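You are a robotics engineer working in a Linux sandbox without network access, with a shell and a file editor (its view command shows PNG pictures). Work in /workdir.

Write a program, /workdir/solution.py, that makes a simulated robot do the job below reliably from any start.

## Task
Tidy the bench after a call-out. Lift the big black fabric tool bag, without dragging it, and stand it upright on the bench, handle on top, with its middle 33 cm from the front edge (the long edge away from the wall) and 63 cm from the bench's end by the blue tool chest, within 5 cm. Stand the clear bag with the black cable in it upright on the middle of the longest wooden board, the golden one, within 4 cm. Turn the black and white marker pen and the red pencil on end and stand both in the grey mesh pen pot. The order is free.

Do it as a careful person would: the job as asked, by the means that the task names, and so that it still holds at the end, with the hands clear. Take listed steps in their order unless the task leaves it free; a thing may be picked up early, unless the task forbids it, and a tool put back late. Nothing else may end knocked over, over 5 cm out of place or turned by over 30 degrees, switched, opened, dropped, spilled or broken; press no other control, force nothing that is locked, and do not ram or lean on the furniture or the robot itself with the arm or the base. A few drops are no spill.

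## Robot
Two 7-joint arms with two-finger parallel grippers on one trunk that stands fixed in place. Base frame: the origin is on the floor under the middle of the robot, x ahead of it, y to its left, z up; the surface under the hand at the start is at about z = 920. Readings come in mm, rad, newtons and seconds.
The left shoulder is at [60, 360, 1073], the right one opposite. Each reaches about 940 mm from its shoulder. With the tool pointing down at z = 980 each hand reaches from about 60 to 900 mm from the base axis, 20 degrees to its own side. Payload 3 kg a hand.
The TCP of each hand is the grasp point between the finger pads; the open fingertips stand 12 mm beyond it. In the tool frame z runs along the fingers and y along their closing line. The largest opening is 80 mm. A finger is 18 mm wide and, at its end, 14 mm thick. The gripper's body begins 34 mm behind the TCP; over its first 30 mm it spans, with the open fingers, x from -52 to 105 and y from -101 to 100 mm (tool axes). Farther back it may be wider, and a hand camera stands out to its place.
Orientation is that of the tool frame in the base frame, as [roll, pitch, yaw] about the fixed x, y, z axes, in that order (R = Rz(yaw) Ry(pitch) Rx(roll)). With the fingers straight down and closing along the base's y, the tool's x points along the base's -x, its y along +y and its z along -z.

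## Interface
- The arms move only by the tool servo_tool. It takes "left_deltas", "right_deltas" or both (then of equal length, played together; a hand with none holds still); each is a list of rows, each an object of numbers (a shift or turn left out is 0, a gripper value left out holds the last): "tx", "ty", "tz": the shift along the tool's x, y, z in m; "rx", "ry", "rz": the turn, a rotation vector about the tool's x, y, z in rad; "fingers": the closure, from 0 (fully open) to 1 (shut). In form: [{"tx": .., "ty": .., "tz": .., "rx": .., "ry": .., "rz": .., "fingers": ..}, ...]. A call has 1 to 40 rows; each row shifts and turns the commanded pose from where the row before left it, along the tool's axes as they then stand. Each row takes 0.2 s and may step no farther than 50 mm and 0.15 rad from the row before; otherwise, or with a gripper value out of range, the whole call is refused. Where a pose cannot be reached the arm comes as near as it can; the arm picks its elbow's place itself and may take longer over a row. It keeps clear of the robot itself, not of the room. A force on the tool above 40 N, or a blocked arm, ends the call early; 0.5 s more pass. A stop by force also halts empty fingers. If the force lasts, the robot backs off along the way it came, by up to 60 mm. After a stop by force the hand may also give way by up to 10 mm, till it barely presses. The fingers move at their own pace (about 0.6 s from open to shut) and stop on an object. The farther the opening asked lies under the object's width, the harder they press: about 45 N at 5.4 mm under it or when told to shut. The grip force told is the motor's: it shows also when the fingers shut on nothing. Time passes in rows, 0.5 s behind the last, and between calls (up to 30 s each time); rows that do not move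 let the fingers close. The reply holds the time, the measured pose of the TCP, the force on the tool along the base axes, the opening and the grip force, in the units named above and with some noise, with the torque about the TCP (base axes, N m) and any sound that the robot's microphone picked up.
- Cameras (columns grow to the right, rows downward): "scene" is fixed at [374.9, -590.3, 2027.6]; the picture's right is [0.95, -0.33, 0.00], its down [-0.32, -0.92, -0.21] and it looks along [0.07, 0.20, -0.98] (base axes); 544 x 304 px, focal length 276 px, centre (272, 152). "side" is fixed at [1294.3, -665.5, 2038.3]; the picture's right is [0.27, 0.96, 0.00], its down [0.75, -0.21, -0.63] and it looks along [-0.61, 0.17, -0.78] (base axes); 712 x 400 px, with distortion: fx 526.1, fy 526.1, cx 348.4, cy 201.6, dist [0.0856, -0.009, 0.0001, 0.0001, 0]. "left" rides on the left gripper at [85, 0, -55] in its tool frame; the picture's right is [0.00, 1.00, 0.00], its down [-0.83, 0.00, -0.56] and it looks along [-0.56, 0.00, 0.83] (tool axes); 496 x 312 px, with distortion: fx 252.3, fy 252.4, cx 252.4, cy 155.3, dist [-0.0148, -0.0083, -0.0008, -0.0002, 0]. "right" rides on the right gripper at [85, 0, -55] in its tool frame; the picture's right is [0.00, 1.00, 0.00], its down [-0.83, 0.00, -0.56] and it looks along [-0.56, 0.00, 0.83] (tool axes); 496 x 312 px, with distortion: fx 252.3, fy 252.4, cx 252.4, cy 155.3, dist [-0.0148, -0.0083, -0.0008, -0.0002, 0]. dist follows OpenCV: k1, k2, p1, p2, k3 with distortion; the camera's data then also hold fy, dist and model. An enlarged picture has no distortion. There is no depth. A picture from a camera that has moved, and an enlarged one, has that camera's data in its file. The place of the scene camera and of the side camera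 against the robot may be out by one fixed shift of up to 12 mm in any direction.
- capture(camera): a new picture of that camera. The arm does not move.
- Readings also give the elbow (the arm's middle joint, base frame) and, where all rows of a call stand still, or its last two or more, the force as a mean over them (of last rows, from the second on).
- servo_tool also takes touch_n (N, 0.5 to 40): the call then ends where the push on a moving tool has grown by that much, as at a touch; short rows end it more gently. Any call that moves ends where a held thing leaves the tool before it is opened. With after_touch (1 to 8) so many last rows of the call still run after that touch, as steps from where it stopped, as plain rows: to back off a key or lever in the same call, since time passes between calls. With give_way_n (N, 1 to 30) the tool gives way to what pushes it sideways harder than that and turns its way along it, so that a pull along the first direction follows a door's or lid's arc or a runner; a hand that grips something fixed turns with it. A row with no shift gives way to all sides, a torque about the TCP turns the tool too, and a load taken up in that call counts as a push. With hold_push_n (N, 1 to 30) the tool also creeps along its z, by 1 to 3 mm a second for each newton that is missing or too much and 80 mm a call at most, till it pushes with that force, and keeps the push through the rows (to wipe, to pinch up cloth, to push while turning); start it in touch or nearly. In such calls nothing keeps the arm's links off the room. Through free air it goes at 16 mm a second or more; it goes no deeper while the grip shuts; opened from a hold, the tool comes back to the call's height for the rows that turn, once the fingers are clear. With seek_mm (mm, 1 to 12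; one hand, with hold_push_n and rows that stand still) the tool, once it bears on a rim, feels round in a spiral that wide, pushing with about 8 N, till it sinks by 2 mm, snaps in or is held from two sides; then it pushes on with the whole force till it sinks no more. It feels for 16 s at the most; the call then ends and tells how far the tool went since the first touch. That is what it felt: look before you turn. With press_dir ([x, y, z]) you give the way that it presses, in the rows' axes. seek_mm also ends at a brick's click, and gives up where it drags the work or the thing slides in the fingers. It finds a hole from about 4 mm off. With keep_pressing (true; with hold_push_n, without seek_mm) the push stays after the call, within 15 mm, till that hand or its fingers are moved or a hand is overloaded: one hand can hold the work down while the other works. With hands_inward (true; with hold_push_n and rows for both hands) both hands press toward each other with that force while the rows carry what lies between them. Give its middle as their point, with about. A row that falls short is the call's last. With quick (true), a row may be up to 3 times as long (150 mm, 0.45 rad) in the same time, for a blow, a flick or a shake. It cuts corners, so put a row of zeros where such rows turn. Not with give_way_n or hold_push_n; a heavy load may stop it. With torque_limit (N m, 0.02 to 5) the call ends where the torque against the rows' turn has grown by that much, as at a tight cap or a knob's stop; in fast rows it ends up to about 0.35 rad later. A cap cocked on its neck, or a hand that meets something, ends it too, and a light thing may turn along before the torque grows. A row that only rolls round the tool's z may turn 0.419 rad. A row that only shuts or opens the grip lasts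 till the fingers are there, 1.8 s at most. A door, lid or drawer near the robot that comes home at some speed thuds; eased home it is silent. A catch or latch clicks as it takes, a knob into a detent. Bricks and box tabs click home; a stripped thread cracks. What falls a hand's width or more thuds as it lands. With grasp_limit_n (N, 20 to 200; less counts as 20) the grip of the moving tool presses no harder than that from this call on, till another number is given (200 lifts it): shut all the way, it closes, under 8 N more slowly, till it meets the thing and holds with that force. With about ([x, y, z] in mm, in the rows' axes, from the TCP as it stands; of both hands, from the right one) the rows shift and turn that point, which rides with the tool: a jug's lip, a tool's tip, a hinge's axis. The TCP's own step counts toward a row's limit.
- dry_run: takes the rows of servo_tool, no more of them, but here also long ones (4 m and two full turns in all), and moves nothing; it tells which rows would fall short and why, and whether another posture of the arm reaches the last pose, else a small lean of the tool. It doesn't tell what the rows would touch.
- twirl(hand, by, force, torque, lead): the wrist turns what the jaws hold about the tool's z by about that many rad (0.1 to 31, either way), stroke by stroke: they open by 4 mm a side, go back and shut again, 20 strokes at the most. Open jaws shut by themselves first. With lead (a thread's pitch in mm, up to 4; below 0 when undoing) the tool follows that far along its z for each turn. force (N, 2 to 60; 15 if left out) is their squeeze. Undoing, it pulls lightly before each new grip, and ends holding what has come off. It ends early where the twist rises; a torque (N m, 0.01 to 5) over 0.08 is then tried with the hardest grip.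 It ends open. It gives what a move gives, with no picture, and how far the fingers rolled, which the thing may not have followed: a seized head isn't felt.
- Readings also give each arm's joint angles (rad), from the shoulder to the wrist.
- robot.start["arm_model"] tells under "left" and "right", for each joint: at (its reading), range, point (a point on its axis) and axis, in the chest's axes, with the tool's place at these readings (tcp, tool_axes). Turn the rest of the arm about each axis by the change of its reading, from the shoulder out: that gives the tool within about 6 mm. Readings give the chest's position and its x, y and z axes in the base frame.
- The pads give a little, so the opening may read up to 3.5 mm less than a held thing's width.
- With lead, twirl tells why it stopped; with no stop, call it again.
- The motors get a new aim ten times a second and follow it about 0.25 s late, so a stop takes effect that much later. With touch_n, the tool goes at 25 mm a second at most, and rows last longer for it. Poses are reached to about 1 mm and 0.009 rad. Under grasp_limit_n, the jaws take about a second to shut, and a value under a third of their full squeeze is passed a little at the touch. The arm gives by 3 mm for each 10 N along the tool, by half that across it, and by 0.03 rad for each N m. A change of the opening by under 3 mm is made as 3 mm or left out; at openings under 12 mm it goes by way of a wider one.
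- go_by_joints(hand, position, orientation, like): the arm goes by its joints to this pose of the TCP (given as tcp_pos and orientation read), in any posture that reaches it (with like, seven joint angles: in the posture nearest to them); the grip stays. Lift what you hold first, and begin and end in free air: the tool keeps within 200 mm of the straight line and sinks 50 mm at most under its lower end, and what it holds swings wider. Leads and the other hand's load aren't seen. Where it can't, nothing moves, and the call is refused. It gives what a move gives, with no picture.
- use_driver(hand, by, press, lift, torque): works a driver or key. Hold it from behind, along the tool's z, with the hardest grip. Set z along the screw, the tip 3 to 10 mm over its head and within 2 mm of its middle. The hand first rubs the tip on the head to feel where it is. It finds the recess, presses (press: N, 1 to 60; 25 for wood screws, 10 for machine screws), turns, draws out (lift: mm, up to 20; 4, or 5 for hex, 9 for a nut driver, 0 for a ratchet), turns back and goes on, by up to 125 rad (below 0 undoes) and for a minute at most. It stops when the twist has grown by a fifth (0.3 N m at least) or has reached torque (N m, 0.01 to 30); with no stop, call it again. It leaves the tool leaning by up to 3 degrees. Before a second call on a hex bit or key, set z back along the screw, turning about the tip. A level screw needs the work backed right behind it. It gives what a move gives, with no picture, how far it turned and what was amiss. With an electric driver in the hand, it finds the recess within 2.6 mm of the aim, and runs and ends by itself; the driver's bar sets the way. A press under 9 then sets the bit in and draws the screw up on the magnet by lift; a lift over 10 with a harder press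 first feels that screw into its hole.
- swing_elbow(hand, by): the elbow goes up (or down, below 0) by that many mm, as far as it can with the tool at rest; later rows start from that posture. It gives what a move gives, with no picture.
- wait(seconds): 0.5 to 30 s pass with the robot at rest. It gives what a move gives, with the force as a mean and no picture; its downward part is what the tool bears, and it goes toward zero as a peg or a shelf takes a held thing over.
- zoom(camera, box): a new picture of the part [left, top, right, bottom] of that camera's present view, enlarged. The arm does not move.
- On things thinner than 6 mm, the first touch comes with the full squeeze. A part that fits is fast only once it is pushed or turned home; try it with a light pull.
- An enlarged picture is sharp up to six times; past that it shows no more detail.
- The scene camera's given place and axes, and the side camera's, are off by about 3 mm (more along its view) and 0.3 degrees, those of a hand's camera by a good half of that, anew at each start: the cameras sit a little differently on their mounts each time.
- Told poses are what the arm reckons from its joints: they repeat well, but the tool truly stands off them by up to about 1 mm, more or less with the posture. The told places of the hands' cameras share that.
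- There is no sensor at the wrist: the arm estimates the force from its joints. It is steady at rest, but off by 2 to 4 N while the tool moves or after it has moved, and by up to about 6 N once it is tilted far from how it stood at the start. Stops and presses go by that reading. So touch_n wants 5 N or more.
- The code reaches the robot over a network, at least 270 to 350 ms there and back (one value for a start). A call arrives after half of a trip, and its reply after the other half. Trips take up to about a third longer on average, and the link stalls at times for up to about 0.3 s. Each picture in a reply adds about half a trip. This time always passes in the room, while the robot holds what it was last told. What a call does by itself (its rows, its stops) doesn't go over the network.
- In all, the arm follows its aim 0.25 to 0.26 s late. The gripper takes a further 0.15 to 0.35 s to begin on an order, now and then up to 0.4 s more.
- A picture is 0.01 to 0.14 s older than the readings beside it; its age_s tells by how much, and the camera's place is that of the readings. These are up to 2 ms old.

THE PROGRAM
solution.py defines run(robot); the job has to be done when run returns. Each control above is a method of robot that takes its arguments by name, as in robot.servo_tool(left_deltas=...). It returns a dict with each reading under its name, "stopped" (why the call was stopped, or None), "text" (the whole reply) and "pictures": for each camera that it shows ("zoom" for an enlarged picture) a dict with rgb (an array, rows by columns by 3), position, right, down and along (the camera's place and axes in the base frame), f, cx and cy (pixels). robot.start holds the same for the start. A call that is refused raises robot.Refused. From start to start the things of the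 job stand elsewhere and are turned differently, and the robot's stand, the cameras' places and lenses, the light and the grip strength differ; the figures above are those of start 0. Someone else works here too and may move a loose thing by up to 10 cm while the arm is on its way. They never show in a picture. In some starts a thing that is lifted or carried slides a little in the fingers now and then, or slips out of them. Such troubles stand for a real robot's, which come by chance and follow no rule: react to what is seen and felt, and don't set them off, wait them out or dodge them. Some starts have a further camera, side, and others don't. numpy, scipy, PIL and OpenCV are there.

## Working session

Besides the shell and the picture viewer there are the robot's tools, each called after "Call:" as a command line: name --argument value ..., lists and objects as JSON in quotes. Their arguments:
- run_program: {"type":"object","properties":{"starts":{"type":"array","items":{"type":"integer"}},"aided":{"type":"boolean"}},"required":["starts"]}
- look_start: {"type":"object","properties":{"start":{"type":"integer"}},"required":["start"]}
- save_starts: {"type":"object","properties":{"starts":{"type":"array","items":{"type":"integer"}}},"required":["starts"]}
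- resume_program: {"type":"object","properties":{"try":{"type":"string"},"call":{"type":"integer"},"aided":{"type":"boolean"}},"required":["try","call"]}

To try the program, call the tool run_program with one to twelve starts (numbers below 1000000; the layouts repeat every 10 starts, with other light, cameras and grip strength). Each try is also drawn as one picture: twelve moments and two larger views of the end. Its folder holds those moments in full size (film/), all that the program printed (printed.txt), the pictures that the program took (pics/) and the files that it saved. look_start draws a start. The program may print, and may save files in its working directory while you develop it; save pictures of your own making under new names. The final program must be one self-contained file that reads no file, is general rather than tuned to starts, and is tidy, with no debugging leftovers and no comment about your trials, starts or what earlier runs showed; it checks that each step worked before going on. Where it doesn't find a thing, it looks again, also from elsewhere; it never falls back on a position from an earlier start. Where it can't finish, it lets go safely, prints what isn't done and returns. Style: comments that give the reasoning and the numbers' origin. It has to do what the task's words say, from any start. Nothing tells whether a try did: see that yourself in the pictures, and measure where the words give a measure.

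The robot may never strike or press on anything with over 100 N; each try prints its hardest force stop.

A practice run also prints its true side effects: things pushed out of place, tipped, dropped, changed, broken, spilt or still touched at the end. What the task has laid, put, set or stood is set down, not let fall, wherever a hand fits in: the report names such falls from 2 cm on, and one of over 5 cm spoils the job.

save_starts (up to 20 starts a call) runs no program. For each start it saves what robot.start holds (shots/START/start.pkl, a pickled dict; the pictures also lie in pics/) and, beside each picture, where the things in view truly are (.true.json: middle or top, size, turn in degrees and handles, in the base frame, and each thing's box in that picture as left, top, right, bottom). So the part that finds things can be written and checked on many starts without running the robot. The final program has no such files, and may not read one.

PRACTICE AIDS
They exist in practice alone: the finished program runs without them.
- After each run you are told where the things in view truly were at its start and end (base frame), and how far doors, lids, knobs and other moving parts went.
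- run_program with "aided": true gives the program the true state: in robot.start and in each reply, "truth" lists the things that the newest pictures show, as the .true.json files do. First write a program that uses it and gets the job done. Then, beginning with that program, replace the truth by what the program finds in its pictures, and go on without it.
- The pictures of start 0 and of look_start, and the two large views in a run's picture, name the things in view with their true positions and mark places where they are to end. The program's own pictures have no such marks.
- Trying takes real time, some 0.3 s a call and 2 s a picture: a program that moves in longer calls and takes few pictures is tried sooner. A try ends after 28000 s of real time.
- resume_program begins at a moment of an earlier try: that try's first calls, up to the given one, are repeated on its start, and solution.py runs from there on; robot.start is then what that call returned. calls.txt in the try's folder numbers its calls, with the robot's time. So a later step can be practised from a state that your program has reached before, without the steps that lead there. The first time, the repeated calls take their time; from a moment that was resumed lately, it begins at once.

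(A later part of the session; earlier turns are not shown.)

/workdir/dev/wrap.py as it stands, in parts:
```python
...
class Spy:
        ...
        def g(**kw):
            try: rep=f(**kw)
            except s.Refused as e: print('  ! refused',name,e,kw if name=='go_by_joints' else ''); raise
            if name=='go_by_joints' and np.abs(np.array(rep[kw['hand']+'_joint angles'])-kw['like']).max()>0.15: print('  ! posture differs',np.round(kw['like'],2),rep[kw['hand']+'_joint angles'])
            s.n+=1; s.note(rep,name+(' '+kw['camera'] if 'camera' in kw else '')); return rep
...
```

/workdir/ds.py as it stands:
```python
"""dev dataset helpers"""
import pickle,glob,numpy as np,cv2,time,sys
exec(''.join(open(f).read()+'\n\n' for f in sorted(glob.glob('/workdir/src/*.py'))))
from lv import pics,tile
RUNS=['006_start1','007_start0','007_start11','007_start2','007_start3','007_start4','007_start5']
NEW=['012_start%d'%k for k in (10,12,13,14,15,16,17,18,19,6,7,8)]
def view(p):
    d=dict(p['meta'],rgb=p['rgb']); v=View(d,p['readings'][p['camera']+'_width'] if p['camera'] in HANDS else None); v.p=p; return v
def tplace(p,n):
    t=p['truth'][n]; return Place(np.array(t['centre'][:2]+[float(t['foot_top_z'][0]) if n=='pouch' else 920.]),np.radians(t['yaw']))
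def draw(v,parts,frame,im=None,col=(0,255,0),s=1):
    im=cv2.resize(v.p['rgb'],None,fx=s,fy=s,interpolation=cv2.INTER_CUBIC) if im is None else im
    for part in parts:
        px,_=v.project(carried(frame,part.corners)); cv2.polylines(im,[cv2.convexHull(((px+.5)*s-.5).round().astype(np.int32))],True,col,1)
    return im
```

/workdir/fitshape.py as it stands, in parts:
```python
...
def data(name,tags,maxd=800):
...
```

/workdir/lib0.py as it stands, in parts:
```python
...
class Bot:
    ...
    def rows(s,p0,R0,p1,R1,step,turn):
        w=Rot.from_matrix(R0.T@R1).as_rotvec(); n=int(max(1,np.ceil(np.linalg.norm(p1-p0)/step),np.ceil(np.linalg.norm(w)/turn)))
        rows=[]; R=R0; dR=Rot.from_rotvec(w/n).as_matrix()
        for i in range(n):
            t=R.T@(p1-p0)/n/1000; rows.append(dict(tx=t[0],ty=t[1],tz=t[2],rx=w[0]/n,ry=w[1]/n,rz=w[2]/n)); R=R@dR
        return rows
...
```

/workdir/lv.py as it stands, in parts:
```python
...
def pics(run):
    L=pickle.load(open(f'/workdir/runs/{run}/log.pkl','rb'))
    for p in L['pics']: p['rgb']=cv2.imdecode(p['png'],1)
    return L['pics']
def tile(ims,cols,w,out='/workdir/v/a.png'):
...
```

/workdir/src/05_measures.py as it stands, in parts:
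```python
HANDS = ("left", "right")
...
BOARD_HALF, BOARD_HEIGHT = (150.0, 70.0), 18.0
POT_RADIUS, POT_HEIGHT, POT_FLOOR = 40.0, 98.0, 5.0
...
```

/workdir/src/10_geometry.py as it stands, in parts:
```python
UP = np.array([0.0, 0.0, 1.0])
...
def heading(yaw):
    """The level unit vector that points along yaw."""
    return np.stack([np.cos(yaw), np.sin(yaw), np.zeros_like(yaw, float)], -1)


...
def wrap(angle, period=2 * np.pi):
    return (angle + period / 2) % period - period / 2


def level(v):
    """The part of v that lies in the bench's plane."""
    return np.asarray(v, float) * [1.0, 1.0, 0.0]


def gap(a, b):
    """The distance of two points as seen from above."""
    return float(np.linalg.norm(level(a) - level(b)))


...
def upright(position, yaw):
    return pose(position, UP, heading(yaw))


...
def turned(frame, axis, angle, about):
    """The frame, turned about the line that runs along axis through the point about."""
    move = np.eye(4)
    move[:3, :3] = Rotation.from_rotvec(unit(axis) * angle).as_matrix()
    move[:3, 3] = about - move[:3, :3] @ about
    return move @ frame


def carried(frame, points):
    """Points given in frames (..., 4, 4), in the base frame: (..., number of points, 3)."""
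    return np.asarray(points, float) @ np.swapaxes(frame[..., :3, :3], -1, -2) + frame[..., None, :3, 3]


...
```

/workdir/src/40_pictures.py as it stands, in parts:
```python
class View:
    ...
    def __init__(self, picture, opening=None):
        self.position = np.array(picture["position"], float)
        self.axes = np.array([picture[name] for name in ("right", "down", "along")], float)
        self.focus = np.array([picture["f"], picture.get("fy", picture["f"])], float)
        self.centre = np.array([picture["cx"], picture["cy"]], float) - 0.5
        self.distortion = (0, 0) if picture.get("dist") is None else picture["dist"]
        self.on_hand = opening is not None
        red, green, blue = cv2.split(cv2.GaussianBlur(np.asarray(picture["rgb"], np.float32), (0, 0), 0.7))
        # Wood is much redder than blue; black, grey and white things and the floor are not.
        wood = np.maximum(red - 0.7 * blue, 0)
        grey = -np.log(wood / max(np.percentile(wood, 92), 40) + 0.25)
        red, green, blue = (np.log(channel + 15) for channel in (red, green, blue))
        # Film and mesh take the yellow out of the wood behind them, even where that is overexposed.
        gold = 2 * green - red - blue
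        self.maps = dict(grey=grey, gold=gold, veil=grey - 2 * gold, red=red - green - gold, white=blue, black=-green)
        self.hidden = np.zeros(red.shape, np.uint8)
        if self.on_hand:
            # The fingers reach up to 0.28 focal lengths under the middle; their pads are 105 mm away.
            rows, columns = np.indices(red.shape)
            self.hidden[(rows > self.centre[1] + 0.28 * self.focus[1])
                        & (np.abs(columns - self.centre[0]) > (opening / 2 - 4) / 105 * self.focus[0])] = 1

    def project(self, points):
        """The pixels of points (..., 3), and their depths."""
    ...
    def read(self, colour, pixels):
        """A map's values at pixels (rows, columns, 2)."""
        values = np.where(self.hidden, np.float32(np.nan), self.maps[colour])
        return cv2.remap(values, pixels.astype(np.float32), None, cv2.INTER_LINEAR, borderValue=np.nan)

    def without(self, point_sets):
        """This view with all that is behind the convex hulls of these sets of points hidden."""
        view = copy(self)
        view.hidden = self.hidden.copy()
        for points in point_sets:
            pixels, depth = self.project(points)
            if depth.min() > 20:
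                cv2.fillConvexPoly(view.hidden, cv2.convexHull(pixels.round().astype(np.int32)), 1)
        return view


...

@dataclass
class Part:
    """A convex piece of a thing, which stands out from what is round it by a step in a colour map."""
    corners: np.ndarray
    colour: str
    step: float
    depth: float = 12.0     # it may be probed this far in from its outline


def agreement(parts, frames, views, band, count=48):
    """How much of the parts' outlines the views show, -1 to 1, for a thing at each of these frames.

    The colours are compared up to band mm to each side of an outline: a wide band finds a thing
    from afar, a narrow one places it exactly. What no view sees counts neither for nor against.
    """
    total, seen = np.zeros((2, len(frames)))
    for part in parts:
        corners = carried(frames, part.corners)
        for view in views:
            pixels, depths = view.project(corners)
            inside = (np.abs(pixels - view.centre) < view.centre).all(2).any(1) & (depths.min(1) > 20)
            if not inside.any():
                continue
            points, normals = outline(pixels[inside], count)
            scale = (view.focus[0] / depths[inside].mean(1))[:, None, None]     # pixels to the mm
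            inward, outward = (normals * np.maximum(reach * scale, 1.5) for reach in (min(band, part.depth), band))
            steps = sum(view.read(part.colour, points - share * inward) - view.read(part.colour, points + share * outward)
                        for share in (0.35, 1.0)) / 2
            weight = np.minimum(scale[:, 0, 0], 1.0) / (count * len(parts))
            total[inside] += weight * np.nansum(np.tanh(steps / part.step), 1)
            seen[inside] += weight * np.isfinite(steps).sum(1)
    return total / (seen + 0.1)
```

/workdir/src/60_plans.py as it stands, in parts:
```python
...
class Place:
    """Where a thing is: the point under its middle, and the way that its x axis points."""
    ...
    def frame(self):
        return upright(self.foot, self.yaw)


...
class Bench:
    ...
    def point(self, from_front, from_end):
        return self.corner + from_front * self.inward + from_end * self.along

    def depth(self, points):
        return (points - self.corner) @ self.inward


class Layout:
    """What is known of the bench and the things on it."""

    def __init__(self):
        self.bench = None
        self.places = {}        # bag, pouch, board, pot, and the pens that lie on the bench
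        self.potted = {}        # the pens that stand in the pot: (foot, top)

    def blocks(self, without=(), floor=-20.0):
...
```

View /workdir/v/a.png

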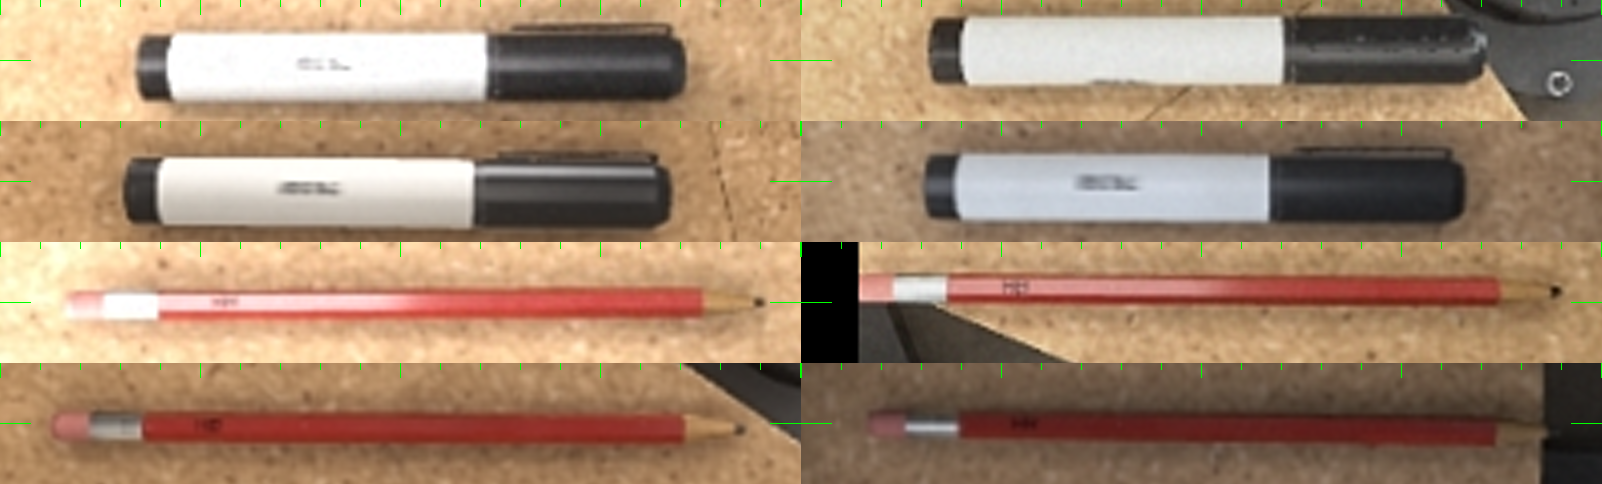

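```bash
cd /workdir && cat > src/45_finding.py <<'E'
def rod(start, end, radius):
    """The corners of a piece of a pen that lies along x."""
    around = np.linspace(0, 2 * np.pi, 8, endpoint=False)
    return np.array([(x, radius * np.cos(a), radius + radius * np.sin(a)) for x in (start, end) for a in around])


def disc(radius, height):
    return radius * heading(np.linspace(0, 2 * np.pi, 24, endpoint=False)) + height * UP


@dataclass
class Look:
    """What a thing looks like."""
    parts: list
    patch: tuple        # half length, half width and height of the patch that its first part makes from above
    period: float       # it looks the same again after this turn; 0 if it is round
    enough: float       # the least agreement that counts as seeing it


# The corners of the three crumpled shapes were fitted to their outlines in pictures from all sides.
BAG_CORNERS = np.array([
    (-131, -127, 20), (-142, 126, 51), (139, -117, 51), (139, 128, 54), (-107, -100, 134), (-28, 120, 128),
    (110, 99, 131), (116, -73, 148), (-87, 16, 196), (-64, -50, 191), (27, -60, 194), (-43, 62, 240), (42, 61, 240)])
FILM_CORNERS = np.array([
    (47, 22, -4), (-47, -8, 20), (-37, -22, 25), (-36, 32, 2), (15, -30, 14), (31, -39, 57), (-20, -39, 85),
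    (-44, 35, 124), (35, 41, 148), (-36, -32, 155), (24, -36, 166), (48, -5, 160), (-51, 19, 200), (-42, -3, 195),
    (-3, 38, 181), (47, 19, 199)])
COIL_CORNERS = np.array([
    (-20, 18, 26), (-27, 12, 44), (-24, -20, 40), (17, -19, 47), (23, 19, 30), (-31, -11, 130), (-24, -21, 139),
    (-21, 19, 139), (23, -20, 139), (24, 21, 142), (28, 7, 131), (-19, 0, 163), (-2, 17, 167), (4, -17, 165),
    (17, 9, 163)])
BOARD_CORNERS = np.array(list(product((-BOARD_HALF[0], BOARD_HALF[0]), (-BOARD_HALF[1], BOARD_HALF[1]), (0, BOARD_HEIGHT))))
LOOKS = {
    "bag": Look([Part(BAG_CORNERS, "grey", 0.6, 30)], (110, 100, 90), 2 * np.pi, 0.2),
    "board": Look([Part(BOARD_CORNERS, "gold", 0.1, 30)], (*BOARD_HALF, BOARD_HEIGHT), np.pi, 0.2),
    "pouch": Look([Part(COIL_CORNERS, "grey", 0.4), Part(FILM_CORNERS, "veil", 0.4)], (26, 26, 100), 2 * np.pi, 0.2),
    "pot": Look([Part(np.vstack([disc(POT_RADIUS - 3, 1), disc(POT_RADIUS, POT_HEIGHT - 2)]), "veil", 0.3),
                 Part(disc(POT_RADIUS, POT_HEIGHT - 2), "veil", 0.3, 3), Part(disc(POT_RADIUS - 3, 2), "veil", 0.3)],
                (33, 33, 15), 0.0, 0.2),
    "marker": Look([Part(rod(-68, 68, 8.3), "veil", 0.5, 8), Part(rod(-60, 20, 8.3), "white", 0.3, 8),
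                    Part(rod(20, 68, 8.3), "black", 0.6, 8)], (68, 8, 9), 2 * np.pi, 0.2),
    "pencil": Look([Part(rod(-68, 68, 3.8), "red", 0.5, 3.5)], (68, 4, 4), np.pi, 0.2),
}


def frames_at(rows, height):
    """Upright frames at this height for rows of (x, y, yaw)."""
    frames = np.tile(np.eye(4), (len(rows), 1, 1))
    frames[:, :3, :3] = Rotation.from_rotvec(np.outer(rows[:, 2], UP)).as_matrix()
    frames[:, :3, 3] = np.column_stack([rows[:, :2], np.full(len(rows), height)])
    return frames


def climb(score, start, scales, step, finest):
    """The peak of score(rows, step) near start, on ever finer grids of step times scales; and its height."""
    around = np.array(list(product(*[(0, -scale, scale) if scale else (0,) for scale in scales])))
    best = np.array(start, float)
    while True:
        for _ in range(6):
            scores = score(best + step * around, step)
            best += step * around[np.argmax(scores)]
            if np.argmax(scores) == 0:
                break
        if step <= finest:
            return best, float(scores.max())
        step /= 2


def refined(look, place, views, step, finest=0.7):
    """The place near this one that fits the views best."""
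    def score(rows, step):
        return agreement(look.parts, frames_at(rows, place.foot[2]), views, max(1.6 * step, 4.0), 48 if step > 2 else 96)

    turn = bool(look.period) / max(look.patch[0], 40)
    (x, y, yaw), height = climb(score, [*place.foot[:2], place.yaw], (1, 1, turn), step, finest)
    return Place(np.array([x, y, place.foot[2]]), yaw, height)


def guesses(look, views, middle, reach, allowed):
    """Up to ten places within reach of the middle where the views, laid together, show a patch like the thing's."""
    length, width, height = look.patch
    grain, part = max(width / 6, 2.5), look.parts[0]
    ticks = np.arange(-reach - length, reach + length, grain)
    spots = middle + np.stack([*np.meshgrid(ticks, ticks), np.zeros((len(ticks),) * 2)], -1)
    usable = allowed(spots)
    total, seen = np.zeros((2, *usable.shape), np.float32)
    for view in views:
        values = view.read(part.colour, view.project(spots + height * UP)[0])
        known = np.isfinite(values)
        if (known & usable).sum() > 100:
            total[known] += np.clip((values[known] - np.percentile(values[known & usable], 30)) / (2 * part.step), 0, 1)
            seen += known
    mosaic = total / (seen + 0.3)
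    ticks = np.arange(-int(np.hypot(length, width) / grain) - 6, int(np.hypot(length, width) / grain) + 7) * grain
    offsets = np.stack([*np.meshgrid(ticks, ticks), np.zeros((len(ticks),) * 2)], -1)
    yaws = np.linspace(0, np.pi, min(int(3 * length / width), 36), endpoint=False)
    responses = []
    for yaw in yaws:
        outside = np.maximum(np.abs(offsets @ heading(yaw)) - length, np.abs(offsets @ heading(yaw + np.pi / 2)) - width)
        patch, border = outside <= 0, (outside > grain) & (outside < 4.5 * grain)
        responses.append(cv2.filter2D(mosaic, -1, (patch / patch.sum() - border / border.sum()).astype(np.float32)))
    strength, which = np.where(usable, np.max(responses, 0), 0), np.argmax(responses, 0)
    found = []
    while len(found) < 10 and strength.max() > 0.03:
        peak = np.unravel_index(np.argmax(strength), strength.shape)
        found.append(Place(spots[peak], yaws[which[peak]]))
        strength[np.linalg.norm(spots - spots[peak], axis=-1) < max(length, 45)] = 0
    return found


def best_turn(look, place, views):
    """The best fit near this place, whichever way the thing may be turned."""
    step = float(np.clip(look.patch[1] / 3, 4, 16))
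    if look.patch[0] > 2 * look.patch[1]:
        turns = np.arange(0, look.period, np.pi)
    else:
        turns = np.arange(0, look.period or 0.1, np.pi / 6)
    rough = [refined(look, Place(place.foot, place.yaw + turn), views, step, step / 2) for turn in turns]
    rough.sort(key=lambda each: -each.score)
    return max((refined(look, each, views, step / 2) for each in rough[:4]), key=lambda each: each.score)


def search(look, views, middle, reach, allowed):
    """The best fit anywhere within reach of the middle where allowed(points) holds, or None."""
    step = float(np.clip(look.patch[1] / 2, 4, 24))
    rough = [refined(look, guess, views, step, step / 2) for guess in guesses(look, views, middle, reach, allowed)]
    rough = sorted((each for each in rough if allowed(each.foot)), key=lambda each: -each.score)
    return max((best_turn(look, each, views) for each in rough[:3]), key=lambda each: each.score, default=None)
E
python - <<'E'
s=open('/workdir/src/40_pictures.py').read()
s=s.replace('''        values = np.where(self.hidden, np.float32(np.nan), self.maps[colour])
        return cv2.remap(values, pixels.astype(np.float32), None, cv2.INTER_LINEAR, borderValue=np.nan)
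''','''        pixels = pixels.astype(np.float32)
        return cv2.remap(self.maps[colour], pixels, None, cv2.INTER_LINEAR) + cv2.remap(
            self.hidden, pixels, None, cv2.INTER_LINEAR, borderValue=np.nan)
''').replace("np.zeros(red.shape, np.uint8)","np.zeros_like(red)").replace("self.focus[0])] = 1","self.focus[0])] = np.nan").replace("astype(np.int32)), 1)","astype(np.int32)), np.nan)")
open('/workdir/src/40_pictures.py','w').write(s)
s=open('/workdir/src/60_plans.py').read()
i=s.index("@dataclass\nclass Place"); j=s.index("class Layout")
open('/workdir/src/15_places.py','w').write(s[i:j]); open('/workdir/src/60_plans.py','w').write(s[j:])
E
cat > t13.py <<'E'
from ds import *
cv2.setNumThreads(1)
def tbench(p):
    b=p['truth']['bench wing top']; ex=heading(np.radians(b['yaw']+90)); ey=np.cross(UP,ex); return Bench(np.array(b['top'])-485*ex+630*ey,ex,-ey)
if __name__=='__main__':
  for run in (NEW+RUNS)[int(sys.argv[1])::2]:
    P=pics(run); S=[]
    for p in P:
        if p['tag']=='survey' and p['camera']!='zoom': S.append(p)
        if len([q for q in S if q['camera'] in HANDS])==6: break
    if len(sys.argv)>2: S=[p for p in S if p['camera']!='side']
    V=[view(p) for p in S]; last=S[-1]; B=tbench(last); out=[run[-7:]]; hide=[]
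    for n,look in LOOKS.items():
        t0=time.time()
        if n=='bag': mid=np.array([450,0,920.]); reach=950; ok=lambda x:(np.linalg.norm(level(x),axis=-1)<1200)&(x[...,0]>100)
        else: mid=B.point(350,750); reach=800; ok=lambda x:(B.depth(x)>0)&(B.depth(x)<750)&((x-B.corner)@B.along>0)&((x-B.corner)@B.along<1450)
        f=search(look,[v.without(hide) for v in V],mid,reach,ok); T=tplace(last,n)
        if f is None: out.append(n+' NONE'); continue
        e=np.linalg.inv(T.frame)@np.append(f.foot,1)
        out.append(f"{n[:4]} {e[0]:.0f},{e[1]:.0f},{np.degrees(wrap(f.yaw-T.yaw,look.period)) if look.period else 0:.0f}° {f.score:.2f} {time.time()-t0:.0f}s|")
        if n in('bag','pouch'): hide.append(carried(f.frame,look.parts[-1].corners*1.05))
    print(*out,flush=True)
E
export OMP_NUM_THREADS=1 OPENBLAS_NUM_THREADS=1; (python t13.py 1 > v/o1.txt 2>&1 &); timeout 570 python t13.py 0; sleep 5; cat v/o1.txt
```

```text
start10 bag 1,2,0° 0.35 2s| boar 2,4,-0° 0.56 0s| pouc 2,-1,-0° 0.39 3s| pot -2,2,0° 0.32 1s| mark -3,1,-2° 0.50 6s| penc 6,3,-1° 0.45 6s|
start13 bag 1,-4,0° 0.36 2s| boar -4,-3,0° 0.54 0s| pouc 6,-1,-0° 0.40 3s| pot -3,0,0° 0.36 1s| mark -2,-3,-1° 0.48 6s| penc 728,-140,25° 0.47 6s|
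start15 bag 1,1,-0° 0.36 2s| boar 1,-0,-0° 0.49 0s| pouc 0,2,-4° 0.41 3s| pot -1,2,0° 0.43 1s| mark 1,1,-1° 0.49 6s| penc 6,-1,0° 0.44 6s|
start17 bag 1,2,-0° 0.39 2s| boar -1,2,0° 0.59 1s| pouc 2,-1,1° 0.42 3s| pot -4,-3,0° 0.45 1s| mark -1,2,-0° 0.56 6s| penc -706,67,32° 0.35 6s|
start19 bag 1,-1,-0° 0.35 2s| boar -1,2,-0° 0.59 1s| pouc 732,-801,129° 0.25 3s| pot -1,0,0° 0.50 1s| mark -3,-1,-4° 0.50 6s| penc 6,-1,0° 0.62 7s|
_start7 bag 3,-1,-0° 0.40 2s| boar 2,-3,0° 0.62 0s| pouc 4,-2,1° 0.46 4s| pot -1,0,0° 0.53 1s| mark -2,2,1° 0.55 5s| penc 8,2,1° 0.37 5s|
_start1 bag 0,2,-0° 0.37 2s| boar -1,0,0° 0.45 0s| pouc 1,-3,-3° 0.39 3s| pot 191,868,0° 0.43 1s| mark 3,2,0° 0.50 7s| penc 8,3,-4° 0.29 7s|
start11 bag 2,1,-1° 0.43 2s| boar -2,-0,0° 0.53 0s| pouc 2,-0,3° 0.43 2s| pot -1,-1,0° 0.46 1s| mark -1,-0,1° 0.51 6s| penc 6,-2,0° 0.47 6s|
_start3 bag -3,3,0° 0.40 2s| boar 3,3,-0° 0.49 0s| pouc -2,3,-0° 0.44 3s| pot 5,1,0° 0.46 1s| mark 2,4,-1° 0.51 6s| penc 4,-4,-0° 0.46 6s|
_start5 bag 0,2,0° 0.36 2s| boar -2,1,-0° 0.59 0s| pouc 1,-1,1° 0.43 2s| pot -1,1,0° 0.49 1s| mark 2,0,-0° 0.56 6s| penc 5,-0,2° 0.38 6s|
start12 bag -0,2,0° 0.35 2s| boar -4,1,1° 0.48 0s| pouc -2,2,0° 0.42 3s| pot -1,-1,0° 0.46 1s| mark -1,3,-1° 0.52 6s| penc 3,2,-0° 0.50 6s|
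start14 bag -3,-0,-1° 0.33 2s| boar 1,2,0° 0.54 0s| pouc 0,4,2° 0.36 3s| pot -1,2,0° 0.39 1s| mark -4,1,3° 0.46 6s| penc 2,3,0° 0.26 6s|
start16 bag -1,2,0° 0.41 2s| boar -1,2,-0° 0.53 1s| pouc -1,1,4° 0.45 3s| pot 1,-4,0° 0.47 1s| mark -0,3,2° 0.45 6s| penc 9,0,0° 0.63 6s|
start18 bag -1,-1,0° 0.34 2s| boar -3,-2,0° 0.55 0s| pouc 2,-1,-1° 0.30 2s| pot -1,1,0° 0.40 1s| mark -2,-1,-3° 0.46 6s| penc 5,-0,0° 0.57 6s|
_start6 bag 4,2,0° 0.41 2s| boar 1,0,-1° 0.52 1s| pouc 2,-0,3° 0.47 3s| pot -1,0,0° 0.46 1s| mark -0,-0,2° 0.55 6s| penc 7,-2,0° 0.63 7s|
_start8 bag 1,-1,0° 0.39 2s| boar -1,-2,0° 0.56 0s| pouc -1,-3,-0° 0.41 3s| pot -3,1,0° 0.46 1s| mark 2,1,-2° 0.46 5s| penc 8,-1,-0° 0.72 6s|
_start0 bag 0,3,0° 0.40 2s| boar -0,1,0° 0.55 0s| pouc 1,1,-1° 0.43 3s| pot -3,1,0° 0.36 1s| mark -2,1,-1° 0.46 6s| penc 5,4,-1° 0.44 7s|
_start2 bag -1,9,-179° 0.33 2s| boar -4,-3,0° 0.58 0s| pouc 0,-2,0° 0.41 2s| pot -1,-1,0° 0.34 1s| mark -1,1,1° 0.42 5s| penc 2,0,-1° 0.42 6s|
_start4 bag -2,1,0° 0.37 2s| boar 1,3,1° 0.56 0s| pouc 1,0,2° 0.41 2s| pot -1,1,0° 0.43 1s| mark -1,2,1° 0.51 7s| penc 5,0,0° 0.66 6s|
```

```bash
cd /workdir && python - <<'E'
s=open('/workdir/src/40_pictures.py').read()
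old=s[s.index("            weight = np.minimum(scale"):s.index("    return total / (seen + 0.1)")]
new='''            known, shown = np.isfinite(steps), np.nan_to_num(np.tanh(steps / part.step))
            # The edge of some bigger thing fits one side only; so what is not shown all round is taken off.
            uneven = known * (shown - shown.sum(1, keepdims=True) / np.maximum(known.sum(1, keepdims=True), 1))
            one_sided = np.linalg.norm((uneven[..., None] * normals).sum(1), axis=1)
            weight = np.minimum(scale[:, 0, 0], 1.0) / (count * len(parts))
            total[inside] += weight * (shown.sum(1) - part.evenness * one_sided)
            seen[inside] += weight * known.sum(1)
'''
s=s.replace(old,new).replace("# it may be probed this far in from its outline\n","# it may be probed this far in from its outline\n    evenness: float = 0.0\n")
open('/workdir/src/40_pictures.py','w').write(s)
E
cat > t14.py <<'E'
from t13 import *
rows=[]
for run in (NEW+RUNS)[int(sys.argv[1])::2]:
    P=pics(run); S=[]
    for p in P:
        if p['tag']=='survey' and p['camera']!='zoom': S.append(p)
        if len([q for q in S if q['camera'] in HANDS])==6: break
    last=S[-1]; B=tbench(last); out=[run[-7:]]; hide=[]
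    S=[p for p in S if p['camera']!='side']+[p for p in P if p['tag'] in('corner','orbit bag','inspect bag') and p['call']<45][:4]
    V=[view(p) for p in S]
    for n,look in LOOKS.items():
        T=tplace(last,n)
        if n!='bag':
            mid=B.point(350,750); reach=800; ok=lambda x:(B.depth(x)>0)&(B.depth(x)<750)&((x-B.corner)@B.along>0)&((x-B.corner)@B.along<1450)
            W=[v.without(hide) for v in V]; H=[v for v in W if v.on_hand]
            step=float(np.clip(look.patch[1]/2,4,24)); G=guesses(look,W,mid,reach,ok)
            rank=[k for k,g in enumerate(G) if gap(g.foot,T.foot)<50]
            rough=sorted([refined(look,g,W,step,step/2) for g in G if gap(g.foot,T.foot)>80],key=lambda e:-e.score)[:3]
            C=[refined(look,T,H,2)]+[best_turn(look,g,H) for g in rough]; C=C[:1]+[c for c in C[1:] if gap(c.foot,T.foot)>40]
            r=[]
            for ev in (0,0.5,1):
                for p in look.parts: p.evenness=ev
                s=agreement(look.parts,np.array([c.frame for c in C]),H,5,96); r.append(f"{s[0]:.2f}/{s[1:].max():.2f}")
            for p in look.parts: p.evenness=0
            w=C[1+s[1:].argmax()]
            out.append(f"{n[:4]} #{rank[:1]} {' '.join(r)} @{B.depth(w.foot)-485:.0f},{630-(w.foot-B.corner)@B.along:.0f}|")
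        if n in('bag','pouch'): hide.append(carried(T.frame,look.parts[-1].corners*1.05))
    print(*out,flush=True)
E
export OMP_NUM_THREADS=1 OPENBLAS_NUM_THREADS=1; (python t14.py 1 > v/o1.txt 2>&1 &); timeout 570 python t14.py 0; sleep 5; cat v/o1.txt
```

```text
start10 boar #[0] 0.68/0.37 0.66/0.33 0.65/0.29 @72,-226| pouc #[1] 0.52/0.25 0.48/0.20 0.45/0.15 @228,470| pot #[0] 0.36/0.33 0.26/0.23 0.15/0.23 @-150,-38| mark #[1] 0.62/0.28 0.60/0.24 0.57/0.19 @-412,-331| penc #[0] 0.76/0.28 0.75/0.20 0.74/0.17 @-251,-834|
start13 boar #[0] 0.49/0.28 0.43/0.23 0.38/0.18 @69,-159| pouc #[0] 0.54/0.32 0.49/0.26 0.45/0.20 @-44,452| pot #[0] 0.34/0.39 0.22/0.37 0.09/0.35 @-293,-155| mark #[6] 0.47/0.32 0.41/0.31 0.35/0.30 @-304,-162| penc #[0] 0.61/0.48 0.60/0.39 0.58/0.30 @9,214|
start15 boar #[0] 0.60/0.35 0.58/0.31 0.56/0.26 @73,-243| pouc #[2] 0.48/0.23 0.45/0.19 0.41/0.15 @-522,-756| pot #[0] 0.51/0.37 0.41/0.27 0.31/0.17 @-26,467| mark #[1] 0.65/0.29 0.62/0.18 0.58/0.12 @-234,-288| penc #[0] 0.74/0.30 0.73/0.15 0.72/0.01 @56,224|
start17 boar #[0] 0.70/0.38 0.69/0.33 0.68/0.28 @72,-449| pouc #[1] 0.51/0.29 0.48/0.26 0.44/0.23 @-456,-483| pot #[0] 0.53/0.34 0.46/0.29 0.38/0.28 @-231,-116| mark #[8] 0.62/0.31 0.58/0.19 0.54/0.08 @10,440| penc #[0] 0.72/0.42 0.70/0.34 0.68/0.27 @59,228|
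start19 boar #[0] 0.69/0.36 0.67/0.32 0.66/0.29 @36,-456| pouc #[1] 0.44/0.24 0.42/0.21 0.40/0.20 @-213,-45| pot #[0] 0.51/0.35 0.41/0.34 0.30/0.33 @-178,-37| mark #[2] 0.59/0.28 0.55/0.16 0.50/0.05 @-42,501| penc #[0] 0.82/0.41 0.81/0.27 0.80/0.13 @-2,257|
_start7 boar #[0] 0.70/0.39 0.69/0.36 0.68/0.33 @70,-38| pouc #[8] 0.53/0.29 0.49/0.22 0.45/0.16 @-51,451| pot #[1] 0.46/0.38 0.37/0.30 0.27/0.28 @-127,-110| mark #[7] 0.54/0.30 0.50/0.20 0.46/0.16 @-200,-110| penc #[0] 0.71/0.38 0.70/0.29 0.69/0.20 @60,225|
_start1 boar #[0] 0.61/0.35 0.57/0.31 0.53/0.26 @76,-178| pouc #[1] 0.52/0.31 0.48/0.27 0.44/0.23 @253,477| pot #[0] 0.49/0.29 0.38/0.26 0.28/0.26 @-153,-231| mark #[2] 0.59/0.23 0.54/0.21 0.49/0.20 @-194,-248| penc #[0] 0.59/0.33 0.58/0.17 0.57/0.06 @59,228|
start11 boar #[0] 0.62/0.36 0.59/0.32 0.57/0.28 @74,-175| pouc #[3] 0.50/0.29 0.46/0.25 0.42/0.21 @250,474| pot #[0] 0.51/0.31 0.40/0.24 0.30/0.17 @308,-668| mark #[2] 0.59/0.25 0.55/0.23 0.51/0.21 @-218,-248| penc #[0] 0.65/0.26 0.64/0.16 0.62/0.07 @66,232|
_start3 boar #[0] 0.53/0.32 0.50/0.29 0.48/0.26 @74,-186| pouc #[1] 0.53/0.26 0.49/0.25 0.45/0.23 @251,468| pot #[0] 0.45/0.28 0.32/0.27 0.18/0.27 @-289,-103| mark #[9] 0.52/0.32 0.49/0.28 0.46/0.24 @-171,-62| penc #[0] 0.73/0.36 0.71/0.34 0.69/0.33 @-3,506|
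_start5 boar #[0] 0.65/0.37 0.63/0.33 0.61/0.30 @330,-371| pouc #[5] 0.42/0.22 0.37/0.18 0.33/0.14 @222,455| pot #[0] 0.46/0.28 0.36/0.27 0.26/0.26 @-169,-77| mark #[2] 0.62/0.22 0.59/0.22 0.57/0.22 @-238,-292| penc #[0] 0.57/0.35 0.54/0.25 0.50/0.15 @59,226|
start12 boar #[0] 0.68/0.36 0.66/0.27 0.64/0.20 @78,41| pouc #[0] 0.49/0.35 0.45/0.32 0.41/0.30 @384,-266| pot #[0] 0.43/0.38 0.30/0.34 0.17/0.29 @66,356| mark #[0] 0.55/0.32 0.51/0.20 0.47/0.08 @6,532| penc #[0] 0.61/0.41 0.59/0.28 0.57/0.21 @57,226|
start14 boar #[0] 0.65/0.30 0.63/0.28 0.62/0.27 @339,-365| pouc #[0] 0.42/0.25 0.38/0.22 0.35/0.19 @-42,471| pot #[0] 0.43/0.24 0.34/0.18 0.25/0.13 @67,-791| mark #[0] 0.44/0.20 0.40/0.19 0.37/0.17 @128,-782| penc #[0] 0.48/0.30 0.41/0.24 0.35/0.20 @-255,-835|
start16 boar #[0] 0.64/0.35 0.63/0.31 0.61/0.26 @112,-195| pouc #[5] 0.49/0.29 0.44/0.24 0.39/0.20 @-63,457| pot #[0] 0.42/0.36 0.31/0.27 0.21/0.17 @-23,469| mark #[] 0.51/0.32 0.47/0.20 0.44/0.09 @17,442| penc #[0] 0.76/0.39 0.74/0.32 0.73/0.25 @64,226|
start18 boar #[0] 0.61/0.33 0.59/0.28 0.56/0.24 @75,-456| pouc #[6] 0.38/0.23 0.33/0.18 0.28/0.14 @140,-747| pot #[0] 0.47/0.35 0.37/0.24 0.27/0.13 @-25,466| mark #[6] 0.60/0.33 0.57/0.21 0.53/0.09 @14,528| penc #[0] 0.59/0.25 0.57/0.24 0.55/0.23 @-252,-838|
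_start6 boar #[0] 0.66/0.33 0.65/0.23 0.64/0.13 @-88,348| pouc #[2] 0.49/0.27 0.45/0.23 0.41/0.19 @-65,454| pot #[0] 0.48/0.34 0.37/0.23 0.26/0.12 @-21,465| mark #[] 0.52/0.30 0.48/0.20 0.44/0.13 @70,-118| penc #[0] 0.71/0.37 0.70/0.27 0.69/0.18 @65,224|
_start8 boar #[0] 0.62/0.31 0.60/0.29 0.58/0.26 @70,-431| pouc #[3] 0.44/0.28 0.38/0.25 0.32/0.21 @219,452| pot #[0] 0.52/0.34 0.40/0.25 0.28/0.19 @205,-669| mark #[7] 0.57/0.25 0.54/0.21 0.52/0.16 @-444,24| penc #[0] 0.75/0.31 0.72/0.24 0.70/0.19 @-250,-830|
_start0 boar #[0] 0.72/0.40 0.71/0.37 0.69/0.33 @73,-182| pouc #[1] 0.51/0.27 0.47/0.22 0.43/0.18 @234,454| pot #[0] 0.37/0.35 0.25/0.30 0.14/0.26 @-141,-43| mark #[2] 0.60/0.29 0.57/0.18 0.54/0.14 @-250,-32| penc #[0] 0.66/0.33 0.65/0.10 0.64/-0.11 @12,218|
_start2 boar #[0] 0.68/0.38 0.66/0.35 0.65/0.32 @71,-37| pouc #[1] 0.51/0.21 0.46/0.18 0.40/0.16 @-51,428| pot #[0] 0.37/0.31 0.28/0.24 0.19/0.23 @-204,-73| mark #[4] 0.56/0.25 0.54/0.15 0.52/0.10 @-444,-251| penc #[0] 0.67/0.34 0.65/0.26 0.64/0.21 @62,227|
_start4 boar #[0] 0.74/0.31 0.72/0.28 0.71/0.25 @71,-39| pouc #[1] 0.49/0.20 0.44/0.15 0.40/0.11 @-53,429| pot #[0] 0.59/0.39 0.50/0.30 0.40/0.22 @-18,472| mark #[0] 0.54/0.34 0.50/0.25 0.45/0.15 @-46,500| penc #[0] 0.81/0.32 0.80/0.17 0.78/0.01 @65,227|
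```

```bash
cd /workdir && python - <<'E'
s=open('/workdir/src/45_finding.py').read()
old=s[s.index("def guesses("):s.index("def best_turn")]
new='''def guesses(look, views, middle, reach, allowed):
    """Up to 16 places near the middle where the views, laid together, show patches like the thing's parts."""
    length, width = look.size
    grain = max(width / 6, 3.0)

    def square(half):
        ticks = np.arange(-int(half / grain), int(half / grain) + 1) * grain
        return np.stack([*np.meshgrid(ticks, ticks), np.zeros((len(ticks),) * 2)], -1)

    spots, offsets = middle + square(reach + length), square(np.hypot(length, width) + 8 * grain)
    yaws = np.arange(0, look.period, max(width / length, 0.09)) if look.slender else np.zeros(1)
    responses = np.full((len(yaws), *spots.shape[:2]), np.inf, np.float32)
    for part in look.parts:
        low, high = part.corners.min(0), part.corners.max(0)
        level_spots = spots + (low[2] + high[2]) / 2 * UP
        mosaic = sum_of_views(views, lambda view: standing_out(view, part, level_spots, int(6 * width / grain) + 5))
        for index, yaw in enumerate(yaws):
            local = offsets @ upright(np.zeros(3), yaw)[:3, :3] - (low + high) / 2
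            outside = (np.abs(local) - (high - low) / 2 * (1 if look.slender else 0.8))[..., :2].max(-1)
            patch, border = outside <= 0, (outside > grain) & (outside < 4 * grain)
            response = cv2.filter2D(mosaic, -1, (patch / patch.sum() - border / border.sum()).astype(np.float32))
            responses[index] = np.minimum(responses[index], response)
    strength, which = np.where(allowed(spots), responses.max(0), 0), responses.argmax(0)
    found = []
    while len(found) < 16 and strength.max() > 0.02:
        peak = np.unravel_index(np.argmax(strength), strength.shape)
        found.append(Place(spots[peak], yaws[which[peak]]))
        strength[np.linalg.norm(spots - spots[peak], axis=-1) < max(length, 45)] = 0
    return found


def standing_out(view, part, spots, window):
    """How far the part's colour at a grid of spots is above its mean over a window of them, -1 to 1."""
    values = view.read(part.colour, view.project(spots)[0])
    known = np.isfinite(values).astype(np.float32)
    mean = cv2.blur(np.nan_to_num(values), (window, window)) / (cv2.blur(known, (window, window)) + 1e-6)
    return np.tanh((values - mean) / (2 * part.step))


def sum_of_views(views, reading):
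    values = np.array([reading(view) for view in views])
    return (np.nansum(values, 0) / (np.isfinite(values).sum(0) + 0.5)).astype(np.float32)


'''
s=s.replace(old,new)
s=s.replace('''    patch: tuple        # half length, half width and height of the patch that its first part makes from above
''','''    size: tuple         # half its length and half its width
''').replace('''# the least agreement that counts as seeing it
''','''# the least agreement that counts as seeing it

    @property
    def slender(self):
        return self.size[0] > 2 * self.size[1]
''').replace("look.patch[0] > 2 * look.patch[1]","look.slender").replace("look.patch","look.size")
old=s[s.index("LOOKS = {"):s.index("def frames_at")]
new='''LOOKS = {
    "bag": Look([Part(BAG_CORNERS, "grey", 0.6, 30)], (110, 100), 2 * np.pi, 0.2),
    "board": Look([Part(BOARD_CORNERS, "gold", 0.1, 30)], BOARD_HALF, np.pi, 0.2),
    "pouch": Look([Part(COIL_CORNERS, "grey", 0.4), Part(FILM_CORNERS, "veil", 0.4)], (40, 30), 2 * np.pi, 0.2),
    "pot": Look([Part(np.vstack([disc(POT_RADIUS - 2, 1), disc(POT_RADIUS, POT_HEIGHT - 2)]), "veil", 0.3, 4),
                 Part(disc(POT_RADIUS - 3, 2), "veil", 0.4)], (40, 40), 0.0, 0.2),
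    "marker": Look([Part(rod(-68, 68, 8.3), "veil", 0.5, 8, 0.7), Part(rod(-60, 20, 8.3), "white", 0.3, 8, 0.7),
                    Part(rod(20, 68, 8.3), "black", 0.6, 8, 0.7)], (68, 8), 2 * np.pi, 0.2),
    "pencil": Look([Part(rod(-68, 68, 3.8), "red", 0.5, 3.5, 1.0)], (68, 4), np.pi, 0.2),
}


'''
s=s.replace(old,new)
open('/workdir/src/45_finding.py','w').write(s)
E
cat > t15.py <<'E'
from t13 import *
import fitshape
fitshape.RUNS[:]=NEW[:8]
D=fitshape.data('pot',('survey','orbit','corner'),750); print(len(D))
def ev(parts,band=4):
    s=np.array([agreement(parts,pl.frame[None],[v],band,96)[0] for v,pl in D]); return f"{s.mean():.2f} (p20 {np.percentile(s,20):.2f})"
for r0 in (34,36,38,40,42):
    print(r0,*[ev([Part(np.vstack([disc(r0,1),disc(r1,h)]),'veil',0.3,4)]) for r1,h in ((38,96),(40,96),(42,96),(40,99),(41,98))],'base',ev([Part(disc(r0,2),'veil',0.4)]),ev([Part(disc(r0,6),'veil',0.4)]))
for c,st in (('veil',0.3),('grey',0.2),('veil',0.2)):
    print(c,st,*[ev([Part(np.vstack([disc(39,1),disc(40,97)]),c,st,d)],b) for d,b in ((3,4),(4,6),(12,6),(3,8))])
E
python t15.py
```

```text
105
34 0.24 (p20 0.15) 0.32 (p20 0.23) 0.38 (p20 0.25) 0.35 (p20 0.23) 0.37 (p20 0.24) base 0.10 (p20 0.01) 0.07 (p20 -0.01)
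36 0.30 (p20 0.20) 0.37 (p20 0.27) 0.42 (p20 0.28) 0.40 (p20 0.27) 0.42 (p20 0.27) base 0.17 (p20 0.07) 0.15 (p20 0.06)
38 0.34 (p20 0.22) 0.41 (p20 0.29) 0.46 (p20 0.31) 0.44 (p20 0.29) 0.45 (p20 0.29) base 0.25 (p20 0.17) 0.26 (p20 0.16)
40 0.37 (p20 0.26) 0.44 (p20 0.31) 0.47 (p20 0.34) 0.46 (p20 0.32) 0.47 (p20 0.32) base 0.32 (p20 0.25) 0.36 (p20 0.26)
42 0.37 (p20 0.24) 0.43 (p20 0.31) 0.47 (p20 0.33) 0.46 (p20 0.32) 0.47 (p20 0.32) base 0.38 (p20 0.27) 0.43 (p20 0.31)
veil 0.3 0.43 (p20 0.30) 0.50 (p20 0.37) 0.51 (p20 0.38) 0.53 (p20 0.38)
grey 0.2 0.44 (p20 0.29) 0.50 (p20 0.35) 0.50 (p20 0.37) 0.52 (p20 0.36)
veil 0.2 0.50 (p20 0.36) 0.56 (p20 0.42) 0.56 (p20 0.42) 0.58 (p20 0.44)
```

```bash
cd /workdir && sed -i 's/return total \/ (seen + 0.1)/return total \/ (seen + 0.2)/' src/40_pictures.py && cat > t16.py <<'E'
from t13 import *
hull=np.vstack([disc(40,2),disc(41.5,97)])
VAR={'hull':[Part(hull,'veil',0.25,12,0.5)],
 'hull+base':[Part(hull,'veil',0.25,12,0.5),Part(disc(40,5),'veil',0.4)],
 'hull+base+rim':[Part(hull,'veil',0.25,12,0.5),Part(disc(40,5),'veil',0.4),Part(disc(41.5,97),'veil',0.25,3)],
 'ring':[Part(hull,'veil',0.25,12,0.5),Part(disc(40,5),'veil',0.4),Part(disc(41.5,97),'veil',0.25,3),Part(disc(37,97),'veil',-0.25,4)]}
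for run in (NEW+RUNS)[int(sys.argv[1])::2]:
    P=pics(run); S=[]
    for p in P:
        if p['tag']=='survey' and p['camera']!='zoom': S.append(p)
        if len([q for q in S if q['camera'] in HANDS])==6: break
    last=S[-1]; B=tbench(last); out=[run[-7:]]
    S=[p for p in S if p['camera']!='side']+[p for p in P if p['tag'] in('corner','orbit bag','inspect bag') and p['call']<45][:4]
    hide=[carried(tplace(last,n).frame,(c-c.mean(0))*1.15+c.mean(0)) for n,c in (('bag',BAG_CORNERS),('pouch',FILM_CORNERS))]
    W=[view(p).without(hide) for p in S]; H=[v for v in W if v.on_hand]
    mid=B.point(350,750); reach=800; ok=lambda x:(B.depth(x)>0)&(B.depth(x)<750)&((x-B.corner)@B.along>0)&((x-B.corner)@B.along<1450)
    T=tplace(last,'pot'); look=LOOKS['pot']; look.parts=VAR['hull+base']
    G=guesses(look,W,mid,reach,ok); out.append([k for k,g in enumerate(G) if gap(g.foot,T.foot)<50][:1])
    for k,parts in VAR.items():
        look.parts=parts
        t=refined(look,T,H,2); F=[refined(look,g,H,12) for g in G]; F=max([f for f in F if gap(f.foot,T.foot)>40],key=lambda f:f.score)
        out.append(f"{t.score:.2f}/{F.score:.2f} e{gap(t.foot,T.foot):.0f} |")
    for n in ('pouch','marker','pencil'):
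        Wn=[view(p).without(hide[:1]) for p in S] if n=='pouch' else W
        G=guesses(LOOKS[n],Wn,mid,reach,ok); out.append([k for k,g in enumerate(G) if gap(g.foot,tplace(last,n).foot)<40][:1])
    print(*out,flush=True)
E
export OMP_NUM_THREADS=1 OPENBLAS_NUM_THREADS=1; (python t16.py 1 > v/o1.txt 2>&1 &); time timeout 570 python t16.py 0; sleep 5; cat v/o1.txt
```

```text
start10 [1] 0.39/0.30 e3 | 0.36/0.37 e2 | 0.30/0.29 e4 | 0.17/0.21 e4 | [2] [0] [0]
start13 [0] 0.57/0.35 e6 | 0.51/0.39 e6 | 0.40/0.27 e7 | 0.33/0.28 e8 | [2] [0] [1]
start15 [0] 0.80/0.40 e0 | 0.67/0.37 e1 | 0.60/0.30 e1 | 0.43/0.18 e2 | [6] [0] [0]
start17 [1] 0.64/0.35 e3 | 0.55/0.41 e3 | 0.47/0.32 e3 | 0.40/0.19 e3 | [3] [0] [0]
start19 [0] 0.80/0.39 e0 | 0.66/0.38 e1 | 0.59/0.30 e0 | 0.50/0.20 e2 | [10] [0] [0]
_start7 [2] 0.64/0.42 e4 | 0.56/0.44 e3 | 0.44/0.34 e2 | 0.39/0.22 e3 | [] [0] [0]
_start1 [0] 0.79/0.26 e3 | 0.66/0.36 e4 | 0.59/0.28 e3 | 0.51/0.23 e2 | [4] [0] [0]
start11 [0] 0.80/0.31 e1 | 0.66/0.35 e1 | 0.61/0.27 e1 | 0.51/0.22 e1 | [4] [0] [0]
_start3 [0] 0.79/0.23 e4 | 0.63/0.23 e5 | 0.55/0.19 e4 | 0.46/0.13 e4 | [1] [0] [0]
_start5 [0] 0.69/0.30 e1 | 0.63/0.35 e1 | 0.47/0.24 e1 | 0.34/0.18 e1 | [1] [0] [0]
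start12 [0] 0.59/0.43 e2 | 0.55/0.37 e3 | 0.43/0.30 e2 | 0.38/0.18 e3 | [0] [0] [0]
start14 [0] 0.57/0.37 e3 | 0.49/0.39 e2 | 0.44/0.34 e3 | 0.37/0.28 e3 | [1] [0] [0]
start16 [0] 0.70/0.40 e0 | 0.58/0.41 e0 | 0.52/0.29 e0 | 0.44/0.20 e0 | [12] [0] [0]
start18 [2] 0.70/0.39 e1 | 0.59/0.37 e2 | 0.51/0.28 e1 | 0.35/0.19 e4 | [14] [0] [0]
_start6 [0] 0.73/0.38 e2 | 0.62/0.40 e2 | 0.56/0.29 e1 | 0.46/0.21 e2 | [4] [0] [0]
_start8 [0] 0.81/0.37 e3 | 0.68/0.37 e3 | 0.61/0.29 e3 | 0.51/0.20 e5 | [7] [0] [0]
_start0 [0] 0.44/0.35 e2 | 0.41/0.40 e1 | 0.32/0.32 e2 | 0.22/0.20 e4 | [1] [0] [2]
_start2 [0] 0.61/0.28 e2 | 0.54/0.33 e2 | 0.38/0.24 e2 | 0.36/0.16 e5 | [0] [0] [0]
_start4 [0] 0.83/0.32 e0 | 0.69/0.40 e2 | 0.64/0.30 e2 | 0.51/0.25 e1 | [1] [0] [0]
real	3m41.131s
user	3m26.967s
sys	0m12.097s
```

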